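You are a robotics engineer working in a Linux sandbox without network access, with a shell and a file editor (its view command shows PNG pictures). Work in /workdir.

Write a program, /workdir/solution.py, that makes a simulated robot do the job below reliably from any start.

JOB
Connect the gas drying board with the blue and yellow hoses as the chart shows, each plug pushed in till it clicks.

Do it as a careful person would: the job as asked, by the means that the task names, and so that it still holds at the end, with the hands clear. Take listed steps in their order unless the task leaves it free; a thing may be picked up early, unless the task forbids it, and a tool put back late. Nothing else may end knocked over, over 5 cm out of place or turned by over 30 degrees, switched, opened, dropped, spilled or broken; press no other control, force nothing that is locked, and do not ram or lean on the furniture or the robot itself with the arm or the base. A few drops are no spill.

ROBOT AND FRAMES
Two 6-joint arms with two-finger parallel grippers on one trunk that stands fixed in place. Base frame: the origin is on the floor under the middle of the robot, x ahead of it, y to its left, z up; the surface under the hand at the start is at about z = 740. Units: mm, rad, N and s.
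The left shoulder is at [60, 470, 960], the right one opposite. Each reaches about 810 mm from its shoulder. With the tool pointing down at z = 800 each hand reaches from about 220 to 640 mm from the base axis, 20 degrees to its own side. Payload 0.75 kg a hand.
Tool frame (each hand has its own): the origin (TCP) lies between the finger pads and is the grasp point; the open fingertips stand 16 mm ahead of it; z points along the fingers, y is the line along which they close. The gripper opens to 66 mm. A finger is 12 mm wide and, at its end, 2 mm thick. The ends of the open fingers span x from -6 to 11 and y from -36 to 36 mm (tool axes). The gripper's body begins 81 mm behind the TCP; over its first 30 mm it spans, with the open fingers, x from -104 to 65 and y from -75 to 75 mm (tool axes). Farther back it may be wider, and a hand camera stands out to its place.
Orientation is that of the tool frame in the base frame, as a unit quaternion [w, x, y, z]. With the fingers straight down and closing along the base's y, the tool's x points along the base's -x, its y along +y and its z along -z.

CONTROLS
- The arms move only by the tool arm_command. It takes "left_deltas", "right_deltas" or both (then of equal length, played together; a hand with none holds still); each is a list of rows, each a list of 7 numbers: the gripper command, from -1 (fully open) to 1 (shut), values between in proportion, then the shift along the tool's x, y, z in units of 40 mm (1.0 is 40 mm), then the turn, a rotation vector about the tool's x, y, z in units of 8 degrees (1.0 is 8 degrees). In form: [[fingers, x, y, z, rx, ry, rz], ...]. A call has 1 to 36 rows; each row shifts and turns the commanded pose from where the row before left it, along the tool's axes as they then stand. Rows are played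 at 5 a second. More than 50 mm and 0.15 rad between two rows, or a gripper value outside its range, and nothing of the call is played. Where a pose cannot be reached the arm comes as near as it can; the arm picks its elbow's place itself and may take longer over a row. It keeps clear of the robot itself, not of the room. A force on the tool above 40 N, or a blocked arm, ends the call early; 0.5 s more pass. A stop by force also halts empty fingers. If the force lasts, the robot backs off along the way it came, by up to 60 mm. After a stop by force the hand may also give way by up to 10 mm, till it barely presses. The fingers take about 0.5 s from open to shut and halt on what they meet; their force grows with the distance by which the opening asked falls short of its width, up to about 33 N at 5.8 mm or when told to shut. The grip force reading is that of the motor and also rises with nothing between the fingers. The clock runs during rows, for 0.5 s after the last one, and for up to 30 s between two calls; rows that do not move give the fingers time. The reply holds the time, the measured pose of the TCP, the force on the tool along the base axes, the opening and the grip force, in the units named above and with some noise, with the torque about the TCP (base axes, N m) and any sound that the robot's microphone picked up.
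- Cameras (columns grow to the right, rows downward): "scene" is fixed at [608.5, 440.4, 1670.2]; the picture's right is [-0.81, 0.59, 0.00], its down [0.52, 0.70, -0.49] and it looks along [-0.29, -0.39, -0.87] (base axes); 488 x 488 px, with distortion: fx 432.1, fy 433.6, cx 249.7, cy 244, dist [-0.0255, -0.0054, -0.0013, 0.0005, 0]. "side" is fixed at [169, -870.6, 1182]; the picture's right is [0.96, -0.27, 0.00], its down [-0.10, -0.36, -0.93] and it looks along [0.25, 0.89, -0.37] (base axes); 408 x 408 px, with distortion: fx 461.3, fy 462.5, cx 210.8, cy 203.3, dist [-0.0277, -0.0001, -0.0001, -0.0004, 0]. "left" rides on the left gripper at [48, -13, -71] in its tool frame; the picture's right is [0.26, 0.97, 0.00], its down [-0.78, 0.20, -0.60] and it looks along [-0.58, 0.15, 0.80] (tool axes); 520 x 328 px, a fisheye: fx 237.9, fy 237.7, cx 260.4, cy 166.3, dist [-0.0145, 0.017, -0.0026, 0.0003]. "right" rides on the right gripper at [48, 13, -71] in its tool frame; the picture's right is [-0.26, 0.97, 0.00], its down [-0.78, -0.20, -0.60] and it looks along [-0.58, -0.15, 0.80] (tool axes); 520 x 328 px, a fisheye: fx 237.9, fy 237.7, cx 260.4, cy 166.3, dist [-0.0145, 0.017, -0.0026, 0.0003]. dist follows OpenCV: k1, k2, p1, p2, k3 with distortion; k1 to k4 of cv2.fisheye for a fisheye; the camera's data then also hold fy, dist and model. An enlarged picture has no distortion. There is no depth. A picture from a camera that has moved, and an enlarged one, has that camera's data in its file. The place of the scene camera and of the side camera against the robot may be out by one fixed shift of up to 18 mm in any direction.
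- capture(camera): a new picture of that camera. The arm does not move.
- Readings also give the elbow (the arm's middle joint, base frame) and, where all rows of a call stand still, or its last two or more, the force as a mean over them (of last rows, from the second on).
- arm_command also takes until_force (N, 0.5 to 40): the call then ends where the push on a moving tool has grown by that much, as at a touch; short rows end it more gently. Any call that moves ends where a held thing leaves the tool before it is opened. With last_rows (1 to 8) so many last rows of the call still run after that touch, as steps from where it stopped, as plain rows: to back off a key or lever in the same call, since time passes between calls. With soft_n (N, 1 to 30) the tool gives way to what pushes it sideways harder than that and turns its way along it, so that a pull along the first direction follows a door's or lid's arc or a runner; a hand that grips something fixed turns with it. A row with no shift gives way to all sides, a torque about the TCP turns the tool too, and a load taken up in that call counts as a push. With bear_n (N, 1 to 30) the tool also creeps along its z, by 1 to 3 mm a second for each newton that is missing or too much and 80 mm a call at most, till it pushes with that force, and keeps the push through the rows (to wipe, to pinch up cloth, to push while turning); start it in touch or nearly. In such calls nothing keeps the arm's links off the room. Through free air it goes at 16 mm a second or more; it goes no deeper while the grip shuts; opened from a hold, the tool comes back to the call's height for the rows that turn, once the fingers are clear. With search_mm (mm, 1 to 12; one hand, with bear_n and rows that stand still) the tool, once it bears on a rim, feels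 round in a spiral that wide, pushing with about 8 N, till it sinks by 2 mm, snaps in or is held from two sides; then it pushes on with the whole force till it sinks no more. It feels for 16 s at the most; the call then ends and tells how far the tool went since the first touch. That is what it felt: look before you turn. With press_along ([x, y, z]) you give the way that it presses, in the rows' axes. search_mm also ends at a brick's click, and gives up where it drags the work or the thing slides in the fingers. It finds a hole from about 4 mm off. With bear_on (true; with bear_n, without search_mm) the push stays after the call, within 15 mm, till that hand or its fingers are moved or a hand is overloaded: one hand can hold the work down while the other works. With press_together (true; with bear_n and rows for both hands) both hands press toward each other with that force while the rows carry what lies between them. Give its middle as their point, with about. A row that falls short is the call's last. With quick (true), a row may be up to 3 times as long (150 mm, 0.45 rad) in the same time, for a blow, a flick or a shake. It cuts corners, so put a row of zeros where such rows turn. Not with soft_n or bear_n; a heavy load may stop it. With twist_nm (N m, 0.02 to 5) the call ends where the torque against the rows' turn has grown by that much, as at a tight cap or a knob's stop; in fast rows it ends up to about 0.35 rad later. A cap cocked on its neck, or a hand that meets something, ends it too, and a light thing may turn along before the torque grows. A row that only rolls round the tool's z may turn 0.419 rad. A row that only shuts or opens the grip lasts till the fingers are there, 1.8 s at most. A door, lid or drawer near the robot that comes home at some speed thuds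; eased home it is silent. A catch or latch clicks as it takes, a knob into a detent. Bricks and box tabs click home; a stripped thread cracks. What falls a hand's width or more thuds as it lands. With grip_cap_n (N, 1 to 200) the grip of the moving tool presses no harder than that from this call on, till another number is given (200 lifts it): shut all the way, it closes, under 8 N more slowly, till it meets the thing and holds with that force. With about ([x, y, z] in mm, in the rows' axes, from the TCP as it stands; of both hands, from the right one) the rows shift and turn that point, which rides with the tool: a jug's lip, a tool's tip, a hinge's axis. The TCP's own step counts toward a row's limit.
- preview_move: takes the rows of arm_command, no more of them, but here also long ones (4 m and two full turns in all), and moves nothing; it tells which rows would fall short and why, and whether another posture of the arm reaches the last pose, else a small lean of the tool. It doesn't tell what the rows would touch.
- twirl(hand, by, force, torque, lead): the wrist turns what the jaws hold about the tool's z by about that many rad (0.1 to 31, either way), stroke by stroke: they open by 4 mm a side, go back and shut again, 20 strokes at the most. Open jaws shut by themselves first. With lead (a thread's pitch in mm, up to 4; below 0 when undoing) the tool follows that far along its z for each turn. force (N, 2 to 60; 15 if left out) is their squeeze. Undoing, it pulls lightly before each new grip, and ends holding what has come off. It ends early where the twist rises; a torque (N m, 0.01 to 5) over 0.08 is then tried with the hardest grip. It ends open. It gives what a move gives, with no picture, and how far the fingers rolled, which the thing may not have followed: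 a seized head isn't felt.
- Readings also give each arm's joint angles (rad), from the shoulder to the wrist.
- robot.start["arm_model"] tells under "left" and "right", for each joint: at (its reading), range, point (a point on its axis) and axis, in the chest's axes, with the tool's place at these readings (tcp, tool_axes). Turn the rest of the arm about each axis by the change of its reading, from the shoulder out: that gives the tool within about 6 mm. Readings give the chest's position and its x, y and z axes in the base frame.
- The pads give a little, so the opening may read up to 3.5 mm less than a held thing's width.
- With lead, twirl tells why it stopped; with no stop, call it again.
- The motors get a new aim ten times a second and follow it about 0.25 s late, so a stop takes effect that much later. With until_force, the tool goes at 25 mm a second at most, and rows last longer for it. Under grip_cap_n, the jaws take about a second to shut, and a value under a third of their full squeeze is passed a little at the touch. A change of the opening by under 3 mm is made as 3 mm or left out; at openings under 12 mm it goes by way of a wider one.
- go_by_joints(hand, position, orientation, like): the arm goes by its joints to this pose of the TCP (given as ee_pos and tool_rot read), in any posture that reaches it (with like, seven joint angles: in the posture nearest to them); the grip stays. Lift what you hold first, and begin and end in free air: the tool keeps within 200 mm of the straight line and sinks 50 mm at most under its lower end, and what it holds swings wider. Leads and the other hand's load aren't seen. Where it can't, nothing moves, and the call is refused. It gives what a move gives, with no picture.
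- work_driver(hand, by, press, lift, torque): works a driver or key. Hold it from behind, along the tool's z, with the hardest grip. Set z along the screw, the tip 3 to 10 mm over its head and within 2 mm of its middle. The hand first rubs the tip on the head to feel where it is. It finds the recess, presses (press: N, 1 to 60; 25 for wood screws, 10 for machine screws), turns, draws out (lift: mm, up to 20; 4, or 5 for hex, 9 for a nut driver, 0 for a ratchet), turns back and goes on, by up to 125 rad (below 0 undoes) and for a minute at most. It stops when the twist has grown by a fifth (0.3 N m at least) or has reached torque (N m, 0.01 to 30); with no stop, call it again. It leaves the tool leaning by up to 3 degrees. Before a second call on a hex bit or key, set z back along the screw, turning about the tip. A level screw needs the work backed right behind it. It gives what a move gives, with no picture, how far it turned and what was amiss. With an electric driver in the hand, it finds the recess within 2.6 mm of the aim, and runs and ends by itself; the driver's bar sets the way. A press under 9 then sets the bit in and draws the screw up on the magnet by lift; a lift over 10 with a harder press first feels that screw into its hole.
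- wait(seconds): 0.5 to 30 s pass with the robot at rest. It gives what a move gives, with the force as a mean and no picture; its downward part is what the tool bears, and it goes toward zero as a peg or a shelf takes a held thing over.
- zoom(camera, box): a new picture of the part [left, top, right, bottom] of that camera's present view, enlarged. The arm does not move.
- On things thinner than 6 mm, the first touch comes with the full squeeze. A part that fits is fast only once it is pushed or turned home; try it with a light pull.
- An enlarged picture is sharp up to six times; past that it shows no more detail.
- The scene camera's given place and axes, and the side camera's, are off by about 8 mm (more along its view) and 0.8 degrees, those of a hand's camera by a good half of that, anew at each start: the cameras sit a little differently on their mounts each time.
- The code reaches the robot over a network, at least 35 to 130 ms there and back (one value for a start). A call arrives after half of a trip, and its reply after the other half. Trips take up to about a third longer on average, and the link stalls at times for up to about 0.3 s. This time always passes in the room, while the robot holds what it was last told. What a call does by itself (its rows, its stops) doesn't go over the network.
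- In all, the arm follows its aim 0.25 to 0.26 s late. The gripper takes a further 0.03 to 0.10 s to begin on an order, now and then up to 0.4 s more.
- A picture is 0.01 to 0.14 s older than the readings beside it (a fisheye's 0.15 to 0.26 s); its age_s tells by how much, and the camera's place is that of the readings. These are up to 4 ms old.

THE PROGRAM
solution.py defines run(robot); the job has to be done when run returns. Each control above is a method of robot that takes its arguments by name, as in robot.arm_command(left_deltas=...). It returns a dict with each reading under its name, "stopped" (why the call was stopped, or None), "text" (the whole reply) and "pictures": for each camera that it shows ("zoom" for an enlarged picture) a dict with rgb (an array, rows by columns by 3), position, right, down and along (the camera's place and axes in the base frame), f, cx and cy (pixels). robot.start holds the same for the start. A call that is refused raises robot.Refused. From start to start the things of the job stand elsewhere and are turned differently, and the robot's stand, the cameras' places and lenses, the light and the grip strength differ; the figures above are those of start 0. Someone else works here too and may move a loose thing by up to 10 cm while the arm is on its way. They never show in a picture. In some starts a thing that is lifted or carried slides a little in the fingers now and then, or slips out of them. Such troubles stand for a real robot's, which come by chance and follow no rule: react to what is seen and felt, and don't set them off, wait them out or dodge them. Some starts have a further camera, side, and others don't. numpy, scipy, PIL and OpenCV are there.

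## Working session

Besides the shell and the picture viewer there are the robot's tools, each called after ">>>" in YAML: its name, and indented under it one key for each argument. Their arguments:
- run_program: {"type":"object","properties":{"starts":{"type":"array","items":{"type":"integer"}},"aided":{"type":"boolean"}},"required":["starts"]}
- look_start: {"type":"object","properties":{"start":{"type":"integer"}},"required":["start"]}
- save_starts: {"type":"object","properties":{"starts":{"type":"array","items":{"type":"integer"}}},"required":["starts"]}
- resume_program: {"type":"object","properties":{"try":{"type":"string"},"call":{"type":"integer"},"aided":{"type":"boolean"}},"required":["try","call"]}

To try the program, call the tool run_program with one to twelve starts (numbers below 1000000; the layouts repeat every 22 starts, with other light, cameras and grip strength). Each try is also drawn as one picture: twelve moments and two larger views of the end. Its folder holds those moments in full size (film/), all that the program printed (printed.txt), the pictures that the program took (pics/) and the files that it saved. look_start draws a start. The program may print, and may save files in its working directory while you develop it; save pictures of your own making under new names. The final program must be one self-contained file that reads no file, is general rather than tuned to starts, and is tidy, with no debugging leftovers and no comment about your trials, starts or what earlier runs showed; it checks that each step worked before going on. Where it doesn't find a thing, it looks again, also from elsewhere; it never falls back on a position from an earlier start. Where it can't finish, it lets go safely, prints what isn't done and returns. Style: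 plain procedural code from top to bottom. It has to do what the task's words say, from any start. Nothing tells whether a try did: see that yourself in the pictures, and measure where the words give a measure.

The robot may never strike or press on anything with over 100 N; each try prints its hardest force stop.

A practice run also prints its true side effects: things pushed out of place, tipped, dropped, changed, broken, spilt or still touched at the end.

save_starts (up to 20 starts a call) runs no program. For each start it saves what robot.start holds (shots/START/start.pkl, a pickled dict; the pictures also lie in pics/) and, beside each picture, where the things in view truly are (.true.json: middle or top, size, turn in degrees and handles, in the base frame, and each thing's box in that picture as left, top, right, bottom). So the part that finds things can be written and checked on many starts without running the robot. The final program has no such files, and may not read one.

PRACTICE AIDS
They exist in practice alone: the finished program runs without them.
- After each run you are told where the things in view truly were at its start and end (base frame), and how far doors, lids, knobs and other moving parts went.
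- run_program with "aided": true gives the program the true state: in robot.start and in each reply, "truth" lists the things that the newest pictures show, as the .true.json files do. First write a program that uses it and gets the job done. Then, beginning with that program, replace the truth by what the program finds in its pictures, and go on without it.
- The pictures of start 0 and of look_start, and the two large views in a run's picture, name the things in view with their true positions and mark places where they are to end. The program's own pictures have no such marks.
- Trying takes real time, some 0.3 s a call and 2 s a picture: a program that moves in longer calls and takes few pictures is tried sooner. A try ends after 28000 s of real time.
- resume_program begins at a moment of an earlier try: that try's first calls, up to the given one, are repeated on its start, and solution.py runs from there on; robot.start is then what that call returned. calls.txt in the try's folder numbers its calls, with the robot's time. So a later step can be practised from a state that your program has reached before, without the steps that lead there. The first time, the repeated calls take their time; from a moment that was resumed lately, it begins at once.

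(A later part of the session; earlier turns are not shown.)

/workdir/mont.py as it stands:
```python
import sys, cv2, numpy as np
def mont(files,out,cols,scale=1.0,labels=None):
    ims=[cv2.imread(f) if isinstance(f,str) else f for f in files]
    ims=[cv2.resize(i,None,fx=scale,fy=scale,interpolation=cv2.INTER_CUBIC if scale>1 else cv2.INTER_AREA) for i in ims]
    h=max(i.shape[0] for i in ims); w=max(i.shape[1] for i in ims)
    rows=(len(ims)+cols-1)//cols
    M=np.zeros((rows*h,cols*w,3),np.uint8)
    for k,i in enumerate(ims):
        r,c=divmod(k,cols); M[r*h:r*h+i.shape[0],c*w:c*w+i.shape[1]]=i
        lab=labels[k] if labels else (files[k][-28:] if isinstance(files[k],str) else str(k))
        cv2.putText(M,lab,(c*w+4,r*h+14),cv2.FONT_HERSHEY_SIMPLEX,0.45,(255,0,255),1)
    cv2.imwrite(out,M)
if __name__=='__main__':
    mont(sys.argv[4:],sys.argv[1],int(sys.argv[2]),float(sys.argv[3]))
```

>>> run_program:
  starts: [195,196,197,198,199,200,201,202,203,204,205,206]

```text
start 195: the program ran to its end; ended at 1061 s after 574 calls; force stops 0; side effects: none; picture: runs/043_start195/film.png
truly, at the start (base frame, mm): blue gas hose middle [384.0, 444.0, 743.0]; blue hose plug middle [371.0, 347.0, 747.0], turned 180.0 degrees; blue hose plug middle [411.0, 349.0, 747.0], turned 9.0 degrees; blue gas hose middle [383.0, -258.0, 743.0]; blue hose plug middle [354.0, -164.0, 747.0], turned 8.0 degrees; blue hose plug middle [394.0, -161.0, 747.0], turned -178.0 degrees; blue gas hose middle [525.0, 464.0, 745.0]; blue hose plug middle [538.0, 364.0, 747.0], turned 15.0 degrees; blue hose plug middle [567.0, 379.0, 747.0], turned 14.0 degrees; blue gas hose middle [529.0, -279.0, 743.0]; blue hose plug middle [538.0, -181.0, 747.0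], turned -13.0 degrees; blue hose plug middle [576.0, -192.0, 747.0], turned 160.0 degrees; blue gas hose middle [603.0, 455.0, 743.0]; blue hose plug middle [627.0, 359.0, 747.0], turned -158.0 degrees; blue hose plug middle [662.0, 377.0, 747.0], turned 28.0 degrees; yellow gas hose middle [484.0, 441.0, 743.0]
truly, at the end (base frame, mm): blue gas hose middle [595.0, 114.0, 896.0]; blue hose plug middle [564.0, 19.0, 855.0], turned 36.0 degrees; blue hose plug middle [540.0, 183.0, 855.0], turned -178.0 degrees; blue gas hose middle [548.0, 49.0, 884.0]; blue hose plug middle [467.0, 60.0, 800.0], turned 163.0 degrees; blue hose plug middle [569.0, -15.0, 855.0], turned 17.0 degrees; blue gas hose middle [514.0, 198.0, 855.0]; blue hose plug middle [535.0, 217.0, 855.0], turned -174.0 degrees; blue hose plug middle [459.0, 116.0, 800.0], turned 11.0 degrees; blue gas hose middle [522.0, -26.0, 849.0]; blue hose plug middle [479.0, -29.0, 800.0], turned 8.0 degrees; blue hose plug middle [472.0, 27.0, 800.0], turned -145.0 degrees; blue gas hose middle [486.0, 205.0, 852.0]; blue hose plug middle [454.0, 150.0, 800.0], turned -172.0 degrees; blue hose plug middle [441.0, 239.0, 800.0], turned -5.0 degrees; yellow gas hose middle [518.0, 144.0, 861.0]

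start 196: the program ran to its end; ended at 954 s after 508 calls; force stops 0; side effects: none; picture: runs/043_start196/film.png
truly, at the start (base frame, mm): blue gas hose middle [343.0, 377.0, 743.0]; blue hose plug middle [321.0, 281.0, 747.0], turned 174.0 degrees; blue hose plug middle [361.0, 280.0, 747.0], turned 3.0 degrees; blue gas hose middle [373.0, -305.0, 743.0]; blue hose plug middle [327.0, -218.0, 747.0], turned 19.0 degrees; blue hose plug middle [365.0, -207.0, 747.0], turned -167.0 degrees; blue gas hose middle [494.0, 392.0, 743.0]; blue hose plug middle [486.0, 294.0, 747.0], turned -178.0 degrees; blue hose plug middle [525.0, 299.0, 747.0], turned 12.0 degrees; blue gas hose middle [545.0, -301.0, 743.0]; blue hose plug middle [500.0, -213.0, 747.0], turned 18.0 degrees; blue hose plug middle [539.0, -202.0, 747.0], turned -168.0 degrees; blue gas hose middle [684.0, 379.0, 743.0]; blue hose plug middle [650.0, 287.0, 747.0], turned 167.0 degrees; blue hose plug middle [689.0, 281.0, 747.0], turned -4.0 degrees; yellow gas hose middle [410.0, 390.0, 743.0]
truly, at the end (base frame, mm): blue gas hose middle [488.0, 92.0, 873.0]; blue hose plug middle [411.0, 54.0, 800.0], turned 28.0 degrees; blue hose plug middle [482.0, 159.0, 855.0], turned -172.0 degrees; blue gas hose middle [474.0, -53.0, 874.0]; blue hose plug middle [428.0, -34.0, 800.0], turned 159.0 degrees; blue hose plug middle [439.0, -89.0, 800.0], turned 11.0 degrees; blue gas hose middle [533.0, 61.0, 872.0]; blue hose plug middle [488.0, 126.0, 855.0], turned -174.0 degrees; blue hose plug middle [521.0, -37.0, 855.0], turned -3.0 degrees; blue gas hose middle [504.0, -54.0, 858.0]; blue hose plug middle [527.0, -71.0, 855.0], turned 6.0 degrees; blue hose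 plug middle [422.0, -1.0, 800.0], turned -140.0 degrees; blue gas hose middle [423.0, 170.0, 837.0]; blue hose plug middle [387.0, 176.0, 801.0], turned -156.0 degrees; blue hose plug middle [404.0, 88.0, 800.0], turned 7.0 degrees; yellow gas hose middle [458.0, 115.0, 887.0]

start 197: the program ran to its end; ended at 1151 s after 614 calls; force stops 0; side effects: none; picture: runs/043_start197/film.png
truly, at the start (base frame, mm): blue gas hose middle [293.0, 365.0, 743.0]; blue hose plug middle [304.0, 267.0, 747.0], turned -163.0 degrees; blue hose plug middle [342.0, 279.0, 747.0], turned 30.0 degrees; blue gas hose middle [334.0, -238.0, 743.0]; blue hose plug middle [311.0, -142.0, 747.0], turned 5.0 degrees; blue hose plug middle [351.0, -141.0, 747.0], turned 179.0 degrees; blue gas hose middle [513.0, 462.0, 743.0]; blue hose plug middle [491.0, 366.0, 747.0], turned 174.0 degrees; blue hose plug middle [531.0, 366.0, 747.0], turned 3.0 degrees; blue gas hose middle [545.0, -222.0, 743.0]; blue hose plug middle [515.0, -129.0, 747.0], turned 9.0 degrees; blue hose plug middle [554.0, -124.0, 747.0], turned -177.0 degrees; blue gas hose middle [610.0, 478.0, 743.0]; blue hose plug middle [612.0, 380.0, 747.0], turned -171.0 degrees; blue hose plug middle [651.0, 389.0, 747.0], turned 18.0 degrees; yellow gas hose middle [408.0, 506.0, 743.0]
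truly, at the end (base frame, mm): blue gas hose middle [490.0, 43.0, 871.0]; blue hose plug middle [449.0, 19.0, 800.0], turned -9.0 degrees; blue hose plug middle [445.0, 75.0, 800.0], turned 168.0 degrees; blue gas hose middle [528.0, 93.0, 873.0]; blue hose plug middle [443.0, 109.0, 800.0], turned 169.0 degrees; blue hose plug middle [538.0, 26.0, 856.0], turned 19.0 degrees; blue gas hose middle [557.0, 155.0, 870.0]; blue hose plug middle [526.0, 225.0, 855.0], turned 176.0 degrees; blue hose plug middle [536.0, 60.0, 855.0], turned 14.0 degrees; blue gas hose middle [461.0, 234.0, 879.0]; blue hose plug middle [432.0, 289.0, 800.0], turned 32.0 degrees; blue hose plug middle [438.0, 199.0, 800.0], turned -148.0 degrees; blue gas hose middle [506.0, 210.0, 856.0]; blue hose plug middle [440.0, 165.0, 800.0], turned -176.0 degrees; blue hose plug middle [524.0, 259.0, 855.0], turned 23.0 degrees; yellow gas hose middle [491.0, 178.0, 851.0]

start 198: the program ran to its end; ended at 906 s after 497 calls; force stops 0; side effects: none; picture: runs/043_start198/film.png
truly, at the start (base frame, mm): blue gas hose middle [354.0, 364.0, 743.0]; blue hose plug middle [314.0, 275.0, 747.0], turned 163.0 degrees; blue hose plug middle [353.0, 266.0, 747.0], turned -8.0 degrees; blue gas hose middle [346.0, -362.0, 743.0]; blue hose plug middle [312.0, -270.0, 747.0], turned 12.0 degrees; blue hose plug middle [351.0, -264.0, 747.0], turned -175.0 degrees; blue gas hose middle [534.0, 353.0, 743.0]; blue hose plug middle [498.0, 261.0, 747.0], turned 165.0 degrees; blue hose plug middle [538.0, 255.0, 747.0], turned -5.0 degrees; blue gas hose middle [554.0, -400.0, 743.0]; blue hose plug middle [528.0, -305.0, 747.0], turned 6.0 degrees; blue hose plug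 middle [568.0, -303.0, 747.0], turned -180.0 degrees; blue gas hose middle [631.0, 327.0, 743.0]; blue hose plug middle [600.0, 234.0, 747.0], turned 169.0 degrees; blue hose plug middle [640.0, 229.0, 747.0], turned -2.0 degrees; yellow gas hose middle [455.0, 349.0, 743.0]
truly, at the end (base frame, mm): blue gas hose middle [494.0, 23.0, 872.0]; blue hose plug middle [409.0, 9.0, 800.0], turned 2.0 degrees; blue hose plug middle [508.0, 87.0, 855.0], turned 171.0 degrees; blue gas hose middle [437.0, -113.0, 873.0]; blue hose plug middle [399.0, -81.0, 800.0], turned 145.0 degrees; blue hose plug middle [392.0, -137.0, 800.0], turned -3.0 degrees; blue gas hose middle [526.0, -22.0, 871.0]; blue hose plug middle [504.0, 54.0, 855.0], turned 169.0 degrees; blue hose plug middle [486.0, -111.0, 855.0], turned -18.0 degrees; blue gas hose middle [465.0, -122.0, 858.0]; blue hose plug middle [482.0, -145.0, 855.0], turned -6.0 degrees; blue hose plug middle [403.0, -47.0, 800.0], turned -155.0 degrees; blue gas hose middle [455.0, 115.0, 836.0]; blue hose plug middle [422.0, 132.0, 800.0], turned 175.0 degrees; blue hose plug middle [412.0, 43.0, 800.0], turned -4.0 degrees; yellow gas hose middle [478.0, 60.0, 890.0]

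start 199: the program ran to its end; ended at 900 s after 492 calls; force stops 0; side effects: none; picture: runs/043_start199/film.png
truly, at the start (base frame, mm): blue gas hose middle [424.0, 346.0, 743.0]; blue hose plug middle [374.0, 263.0, 747.0], turned 159.0 degrees; blue hose plug middle [411.0, 248.0, 747.0], turned 158.0 degrees; blue gas hose middle [424.0, -373.0, 743.0]; blue hose plug middle [382.0, -285.0, 747.0], turned 17.0 degrees; blue hose plug middle [421.0, -275.0, 747.0], turned -169.0 degrees; blue gas hose middle [576.0, 363.0, 743.0]; blue hose plug middle [554.0, 267.0, 747.0], turned 174.0 degrees; blue hose plug middle [594.0, 266.0, 747.0], turned 3.0 degrees; blue gas hose middle [547.0, -356.0, 743.0]; blue hose plug middle [536.0, -258.0, 747.0], turned -2.0 degrees; blue hose plug middle [576.0, -262.0, 747.0], turned 172.0 degrees; blue gas hose middle [696.0, 290.0, 743.0]; blue hose plug middle [650.0, 203.0, 747.0], turned 159.0 degrees; blue hose plug middle [689.0, 192.0, 747.0], turned -11.0 degrees; yellow gas hose middle [495.0, 366.0, 743.0]
truly, at the end (base frame, mm): blue gas hose middle [581.0, -13.0, 923.0]; blue hose plug middle [540.0, -95.0, 855.0], turned -14.0 degrees; blue hose plug middle [559.0, 70.0, 855.0], turned 164.0 degrees; blue gas hose middle [521.0, -66.0, 895.0]; blue hose plug middle [457.0, -30.0, 800.0], turned 158.0 degrees; blue hose plug middle [535.0, -129.0, 855.0], turned -17.0 degrees; blue gas hose middle [532.0, 91.0, 839.0]; blue hose plug middle [563.0, 104.0, 855.0], turned -172.0 degrees; blue hose plug middle [463.0, 26.0, 800.0], turned -8.0 degrees; blue gas hose middle [486.0, -128.0, 847.0]; blue hose plug middle [446.0, -119.0, 801.0], turned -10.0 degrees; blue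 hose plug middle [452.0, -64.0, 800.0], turned 179.0 degrees; blue gas hose middle [507.0, 134.0, 843.0]; blue hose plug middle [477.0, 149.0, 800.0], turned -171.0 degrees; blue hose plug middle [467.0, 60.0, 800.0], turned 1.0 degrees; yellow gas hose middle [547.0, 89.0, 873.0]

start 200: the program ran to its end; ended at 972 s after 505 calls; force stops 0; side effects: none; picture: runs/043_start200/film.png
truly, at the start (base frame, mm): blue gas hose middle [329.0, 407.0, 743.0]; blue hose plug middle [329.0, 309.0, 747.0], turned -173.0 degrees; blue hose plug middle [368.0, 317.0, 747.0], turned 16.0 degrees; blue gas hose middle [383.0, -316.0, 743.0]; blue hose plug middle [335.0, -230.0, 747.0], turned 21.0 degrees; blue hose plug middle [373.0, -218.0, 747.0], turned -165.0 degrees; blue gas hose middle [481.0, 388.0, 743.0]; blue hose plug middle [495.0, 290.0, 747.0], turned -165.0 degrees; blue hose plug middle [530.0, 305.0, 747.0], turned 20.0 degrees; blue gas hose middle [600.0, -342.0, 743.0]; blue hose plug middle [569.0, -249.0, 747.0], turned 10.0 degrees; blue hose plug middle [609.0, -244.0, 747.0], turned -177.0 degrees; blue gas hose middle [625.0, 392.0, 743.0]; blue hose plug middle [633.0, 294.0, 747.0], turned -168.0 degrees; blue hose plug middle [671.0, 306.0, 747.0], turned 21.0 degrees; yellow gas hose middle [416.0, 396.0, 747.0]
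truly, at the end (base frame, mm): blue gas hose middle [531.0, 80.0, 874.0]; blue hose plug middle [447.0, 62.0, 800.0], turned 54.0 degrees; blue hose plug middle [543.0, 145.0, 855.0], turned 179.0 degrees; blue gas hose middle [524.0, -23.0, 871.0]; blue hose plug middle [444.0, 6.0, 800.0], turned 156.0 degrees; blue hose plug middle [527.0, -89.0, 855.0], turned -3.0 degrees; blue gas hose middle [565.0, 37.0, 872.0]; blue hose plug middle [541.0, 111.0, 855.0], turned 168.0 degrees; blue hose plug middle [530.0, -54.0, 856.0], turned -5.0 degrees; blue gas hose middle [475.0, -93.0, 851.0]; blue hose plug middle [437.0, -83.0, 800.0], turned -3.0 degrees; blue hose plug middle [441.0, -28.0, 800.0], turned -170.0 degrees; blue gas hose middle [487.0, 171.0, 841.0]; blue hose plug middle [455.0, 186.0, 800.0], turned 179.0 degrees; blue hose plug middle [450.0, 97.0, 800.0], turned 5.0 degrees; yellow gas hose middle [529.0, 127.0, 868.0]

start 201: the program ran to its end; ended at 969 s after 527 calls; force stops 0; side effects: none; picture: runs/043_start201/film.png
truly, at the start (base frame, mm): blue gas hose middle [406.0, 298.0, 743.0]; blue hose plug middle [377.0, 205.0, 747.0], turned 170.0 degrees; blue hose plug middle [417.0, 201.0, 747.0], turned -1.0 degrees; blue gas hose middle [428.0, -399.0, 743.0]; blue hose plug middle [381.0, -313.0, 747.0], turned 20.0 degrees; blue hose plug middle [419.0, -301.0, 747.0], turned -166.0 degrees; blue gas hose middle [547.0, 370.0, 743.0]; blue hose plug middle [530.0, 273.0, 747.0], turned 177.0 degrees; blue hose plug middle [570.0, 274.0, 747.0], turned 6.0 degrees; blue gas hose middle [586.0, -408.0, 743.0]; blue hose plug middle [554.0, -315.0, 747.0], turned 10.0 degrees; blue hose plug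 middle [594.0, -310.0, 747.0], turned -176.0 degrees; blue gas hose middle [660.0, 347.0, 743.0]; blue hose plug middle [646.0, 250.0, 747.0], turned 179.0 degrees; blue hose plug middle [686.0, 253.0, 747.0], turned 8.0 degrees; yellow gas hose middle [485.0, 355.0, 743.0]
truly, at the end (base frame, mm): blue gas hose middle [599.0, -15.0, 897.0]; blue hose plug middle [557.0, -105.0, 855.0], turned 20.0 degrees; blue hose plug middle [553.0, 60.0, 855.0], turned 178.0 degrees; blue gas hose middle [545.0, -75.0, 885.0]; blue hose plug middle [466.0, -53.0, 800.0], turned 143.0 degrees; blue hose plug middle [558.0, -140.0, 855.0], turned 3.0 degrees; blue gas hose middle [529.0, 72.0, 860.0]; blue hose plug middle [552.0, 94.0, 855.0], turned -179.0 degrees; blue hose plug middle [465.0, 3.0, 800.0], turned -13.0 degrees; blue gas hose middle [509.0, -145.0, 845.0]; blue hose plug middle [468.0, -143.0, 800.0], turned 1.0 degrees; blue hose plug middle [467.0, -87.0, 800.0], turned 176.0 degrees; blue gas hose middle [496.0, 115.0, 838.0]; blue hose plug middle [461.0, 127.0, 800.0], turned -168.0 degrees; blue hose plug middle [464.0, 38.0, 800.0], turned -5.0 degrees; yellow gas hose middle [544.0, 74.0, 866.0]

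start 202: the program ran to its end; ended at 996 s after 549 calls; force stops 1, the hardest at 40 N; side effects: none; picture: runs/043_start202/film.png
truly, at the start (base frame, mm): blue gas hose middle [234.0, 316.0, 742.0]; blue hose plug middle [263.0, 222.0, 747.0], turned -151.0 degrees; blue hose plug middle [298.0, 242.0, 747.0], turned -151.0 degrees; blue gas hose middle [312.0, -423.0, 743.0]; blue hose plug middle [290.0, -327.0, 747.0], turned 4.0 degrees; blue hose plug middle [330.0, -326.0, 747.0], turned 178.0 degrees; blue gas hose middle [442.0, 315.0, 743.0]; blue hose plug middle [432.0, 217.0, 747.0], turned -178.0 degrees; blue hose plug middle [472.0, 222.0, 747.0], turned 11.0 degrees; blue gas hose middle [500.0, -393.0, 743.0]; blue hose plug middle [463.0, -302.0, 747.0], turned 14.0 degrees; blue hose plug middle [502.0, -295.0, 747.0], turned -172.0 degrees; blue gas hose middle [586.0, 353.0, 743.0]; blue hose plug middle [531.0, 271.0, 747.0], turned 153.0 degrees; blue hose plug middle [568.0, 256.0, 747.0], turned -18.0 degrees; yellow gas hose middle [366.0, 316.0, 743.0]
truly, at the end (base frame, mm): blue gas hose middle [441.0, 101.0, 867.0]; blue hose plug middle [397.0, 51.0, 800.0], turned 49.0 degrees; blue hose plug middle [394.0, 141.0, 800.0], turned 165.0 degrees; blue gas hose middle [445.0, -130.0, 846.0]; blue hose plug middle [404.0, -129.0, 800.0], turned 4.0 degrees; blue hose plug middle [402.0, -73.0, 800.0], turned -162.0 degrees; blue gas hose middle [521.0, -3.0, 922.0]; blue hose plug middle [493.0, -90.0, 855.0], turned 21.0 degrees; blue hose plug middle [486.0, 76.0, 855.0], turned 175.0 degrees; blue gas hose middle [456.0, -92.0, 851.0]; blue hose plug middle [494.0, -124.0, 855.0], turned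 3.0 degrees; blue hose plug middle [401.0, -39.0, 800.0], turned -171.0 degrees; blue gas hose middle [467.0, 89.0, 858.0]; blue hose plug middle [485.0, 110.0, 855.0], turned -179.0 degrees; blue hose plug middle [399.0, 17.0, 800.0], turned -10.0 degrees; yellow gas hose middle [414.0, 30.0, 834.0]

start 203: the program ran to its end; ended at 995 s after 540 calls; force stops 0; side effects: none; picture: runs/043_start203/film.png
truly, at the start (base frame, mm): blue gas hose middle [393.0, 382.0, 743.0]; blue hose plug middle [377.0, 285.0, 747.0], turned 178.0 degrees; blue hose plug middle [417.0, 287.0, 747.0], turned 7.0 degrees; blue gas hose middle [398.0, -315.0, 743.0]; blue hose plug middle [387.0, -218.0, 747.0], turned -2.0 degrees; blue hose plug middle [427.0, -221.0, 747.0], turned 171.0 degrees; blue gas hose middle [568.0, 392.0, 743.0]; blue hose plug middle [558.0, 295.0, 747.0], turned -179.0 degrees; blue hose plug middle [598.0, 299.0, 747.0], turned 11.0 degrees; blue gas hose middle [567.0, -303.0, 743.0]; blue hose plug middle [538.0, -209.0, 747.0], turned 9.0 degrees; blue hose plug middle [578.0, -205.0, 747.0], turned -177.0 degrees; blue gas hose middle [662.0, 381.0, 743.0]; blue hose plug middle [657.0, 283.0, 747.0], turned -176.0 degrees; blue hose plug middle [697.0, 289.0, 747.0], turned 13.0 degrees; yellow gas hose middle [467.0, 347.0, 743.0]
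truly, at the end (base frame, mm): blue gas hose middle [604.0, 31.0, 901.0]; blue hose plug middle [564.0, -60.0, 855.0], turned 20.0 degrees; blue hose plug middle [557.0, 105.0, 855.0], turned 178.0 degrees; blue gas hose middle [550.0, -30.0, 886.0]; blue hose plug middle [472.0, -10.0, 800.0], turned 148.0 degrees; blue hose plug middle [566.0, -95.0, 855.0], turned 3.0 degrees; blue gas hose middle [526.0, 121.0, 840.0]; blue hose plug middle [555.0, 139.0, 856.0], turned 166.0 degrees; blue hose plug middle [469.0, 46.0, 800.0], turned 15.0 degrees; blue gas hose middle [518.0, -101.0, 848.0]; blue hose plug middle [476.0, -100.0, 800.0], turned 3.0 degrees; blue hose plug middle [473.0, -44.0, 800.0], turned -171.0 degrees; blue gas hose middle [498.0, 159.0, 842.0]; blue hose plug middle [463.0, 170.0, 800.0], turned -164.0 degrees; blue hose plug middle [468.0, 80.0, 800.0], turned 3.0 degrees; yellow gas hose middle [544.0, 120.0, 871.0]

start 204: the program ran to its end; ended at 951 s after 526 calls; force stops 0; side effects: none; picture: runs/043_start204/film.png
truly, at the start (base frame, mm): blue gas hose middle [304.0, 395.0, 743.0]; blue hose plug middle [298.0, 297.0, 747.0], turned -176.0 degrees; blue hose plug middle [337.0, 302.0, 747.0], turned 13.0 degrees; blue gas hose middle [365.0, -312.0, 743.0]; blue hose plug middle [335.0, -218.0, 747.0], turned 9.0 degrees; blue hose plug middle [375.0, -214.0, 747.0], turned -177.0 degrees; blue gas hose middle [538.0, 365.0, 746.0]; blue hose plug middle [504.0, 278.0, 747.0], turned -28.0 degrees; blue hose plug middle [531.0, 271.0, 748.0], turned -18.0 degrees; blue gas hose middle [513.0, -328.0, 743.0]; blue hose plug middle [497.0, -231.0, 747.0], turned 1.0 degrees; blue hose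 plug middle [537.0, -233.0, 747.0], turned 174.0 degrees; blue gas hose middle [579.0, 392.0, 743.0]; blue hose plug middle [557.0, 296.0, 747.0], turned 175.0 degrees; blue hose plug middle [597.0, 295.0, 747.0], turned 3.0 degrees; yellow gas hose middle [429.0, 361.0, 743.0]
truly, at the end (base frame, mm): blue gas hose middle [516.0, 61.0, 883.0]; blue hose plug middle [437.0, 43.0, 800.0], turned 0.0 degrees; blue hose plug middle [527.0, 132.0, 855.0], turned 158.0 degrees; blue gas hose middle [484.0, -84.0, 866.0]; blue hose plug middle [437.0, -47.0, 800.0], turned 147.0 degrees; blue hose plug middle [436.0, -103.0, 801.0], turned -1.0 degrees; blue gas hose middle [568.0, 22.0, 907.0]; blue hose plug middle [527.0, 98.0, 855.0], turned -17.0 degrees; blue hose plug middle [527.0, -68.0, 855.0], turned -152.0 degrees; blue gas hose middle [491.0, -55.0, 864.0]; blue hose plug middle [526.0, -102.0, 855.0], turned -10.0 degrees; blue hose plug middle [437.0, -13.0, 800.0], turned -169.0 degrees; blue gas hose middle [472.0, 153.0, 837.0]; blue hose plug middle [437.0, 167.0, 800.0], turned -179.0 degrees; blue hose plug middle [437.0, 77.0, 800.0], turned -3.0 degrees; yellow gas hose middle [500.0, 101.0, 891.0]

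start 205: the program ran to its end; ended at 1056 s after 569 calls; force stops 0; side effects: none; picture: runs/043_start205/film.png
truly, at the start (base frame, mm): blue gas hose middle [307.0, 450.0, 743.0]; blue hose plug middle [254.0, 365.0, 747.0], turned -16.0 degrees; blue hose plug middle [293.0, 354.0, 747.0], turned -19.0 degrees; blue gas hose middle [332.0, -249.0, 745.0]; blue hose plug middle [276.0, -165.0, 747.0], turned 22.0 degrees; blue hose plug middle [312.0, -157.0, 747.0], turned 24.0 degrees; blue gas hose middle [469.0, 487.0, 743.0]; blue hose plug middle [444.0, 392.0, 747.0], turned 172.0 degrees; blue hose plug middle [484.0, 390.0, 747.0], turned 1.0 degrees; blue gas hose middle [475.0, -238.0, 743.0]; blue hose plug middle [439.0, -147.0, 747.0], turned 13.0 degrees; blue hose plug middle [478.0, -140.0, 747.0], turned -173.0 degrees; blue gas hose middle [615.0, 493.0, 743.0]; blue hose plug middle [590.0, 397.0, 747.0], turned 172.0 degrees; blue hose plug middle [630.0, 395.0, 747.0], turned 2.0 degrees; yellow gas hose middle [410.0, 489.0, 745.0]
truly, at the end (base frame, mm): blue gas hose middle [431.0, 244.0, 852.0]; blue hose plug middle [395.0, 281.0, 800.0], turned 8.0 degrees; blue hose plug middle [392.0, 191.0, 800.0], turned 179.0 degrees; blue gas hose middle [416.0, 45.0, 883.0]; blue hose plug middle [384.0, 11.0, 800.0], turned 175.0 degrees; blue hose plug middle [387.0, 67.0, 800.0], turned -2.0 degrees; blue gas hose middle [509.0, 135.0, 873.0]; blue hose plug middle [483.0, 208.0, 855.0], turned 170.0 degrees; blue hose plug middle [476.0, 42.0, 855.0], turned 3.0 degrees; blue gas hose middle [470.0, 75.0, 871.0]; blue hose plug middle [388.0, 101.0, 800.0], turned 161.0 degrees; blue hose plug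 middle [474.0, 8.0, 855.0], turned 3.0 degrees; blue gas hose middle [455.0, 225.0, 844.0]; blue hose plug middle [484.0, 242.0, 855.0], turned 178.0 degrees; blue hose plug middle [391.0, 157.0, 800.0], turned 17.0 degrees; yellow gas hose middle [439.0, 173.0, 855.0]

start 206: the program ran to its end; ended at 1082 s after 583 calls; force stops 1, the hardest at 40 N; side effects: none; picture: runs/043_start206/film.png
truly, at the start (base frame, mm): blue gas hose middle [321.0, 451.0, 743.0]; blue hose plug middle [322.0, 352.0, 747.0], turned -172.0 degrees; blue hose plug middle [361.0, 361.0, 747.0], turned 17.0 degrees; blue gas hose middle [326.0, -253.0, 743.0]; blue hose plug middle [311.0, -156.0, 747.0], turned 0.0 degrees; blue hose plug middle [351.0, -158.0, 747.0], turned 174.0 degrees; blue gas hose middle [505.0, 430.0, 743.0]; blue hose plug middle [489.0, 333.0, 747.0], turned 178.0 degrees; blue hose plug middle [529.0, 335.0, 747.0], turned 7.0 degrees; blue gas hose middle [488.0, -283.0, 745.0]; blue hose plug middle [493.0, -184.0, 747.0], turned 168.0 degrees; blue hose plug middle [532.0, -196.0, 747.0], turned 165.0 degrees; blue gas hose middle [673.0, 418.0, 743.0]; blue hose plug middle [656.0, 322.0, 747.0], turned 177.0 degrees; blue hose plug middle [696.0, 323.0, 747.0], turned 6.0 degrees; yellow gas hose middle [423.0, 418.0, 743.0]
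truly, at the end (base frame, mm): blue gas hose middle [505.0, 144.0, 855.0]; blue hose plug middle [415.0, 121.0, 800.0], turned 41.0 degrees; blue hose plug middle [515.0, 198.0, 855.0], turned 178.0 degrees; blue gas hose middle [442.0, 1.0, 873.0]; blue hose plug middle [403.0, 31.0, 801.0], turned 155.0 degrees; blue hose plug middle [396.0, -24.0, 800.0], turned -8.0 degrees; blue gas hose middle [525.0, 92.0, 867.0]; blue hose plug middle [510.0, 164.0, 855.0], turned -178.0 degrees; blue hose plug middle [490.0, 0.0, 855.0], turned -13.0 degrees; blue gas hose middle [468.0, -10.0, 858.0]; blue hose plug middle [485.0, -34.0, 855.0], turned -5.0 degrees; blue hose plug middle [407.0, 65.0, 800.0], turned -170.0 degrees; blue gas hose middle [463.0, 201.0, 844.0]; blue hose plug middle [419.0, 154.0, 800.0], turned -178.0 degrees; blue hose plug middle [430.0, 244.0, 800.0], turned -7.0 degrees; yellow gas hose middle [465.0, 120.0, 849.0]
```

```bash
cd /workdir; cp solution.py v/final043.py; cp -r src src_ok043; for d in runs/043_*; do echo -n "$d: "; cat $d/printed.txt | head -3; echo; done; cat endpics.py; python endpics.py v/a.png 043 3 4 430
```

```text
runs/043_start195: 
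runs/043_start196: 
runs/043_start197: 
runs/043_start198: 
runs/043_start199: 
runs/043_start200: 
runs/043_start201: 
runs/043_start202: 
runs/043_start203: 
runs/043_start204: 
runs/043_start205: 
runs/043_start206: 
"""endpics.py out prefix k : k-th last zoom picture of each run"""
import sys,glob,cv2,numpy as np
from mont import mont
ims=[];lab=[]
for r in sorted(glob.glob('runs/'+sys.argv[2]+'*')):
    fs=sorted(glob.glob(r+'/pics/*zoom*.png'),key=lambda f:int(f.split('/')[-1].split('_')[0]))
    for k in sys.argv[3].split(','):
        im=cv2.imread(fs[-int(k)]); im=cv2.resize(im,(int(sys.argv[5]),int(int(sys.argv[5])*im.shape[0]/im.shape[1])),interpolation=cv2.INTER_AREA)
        ims.append((255*(im/255.)**0.75).astype(np.uint8)); lab.append(r[9:])
mont(ims,sys.argv[1],int(sys.argv[4]),1,lab)
```

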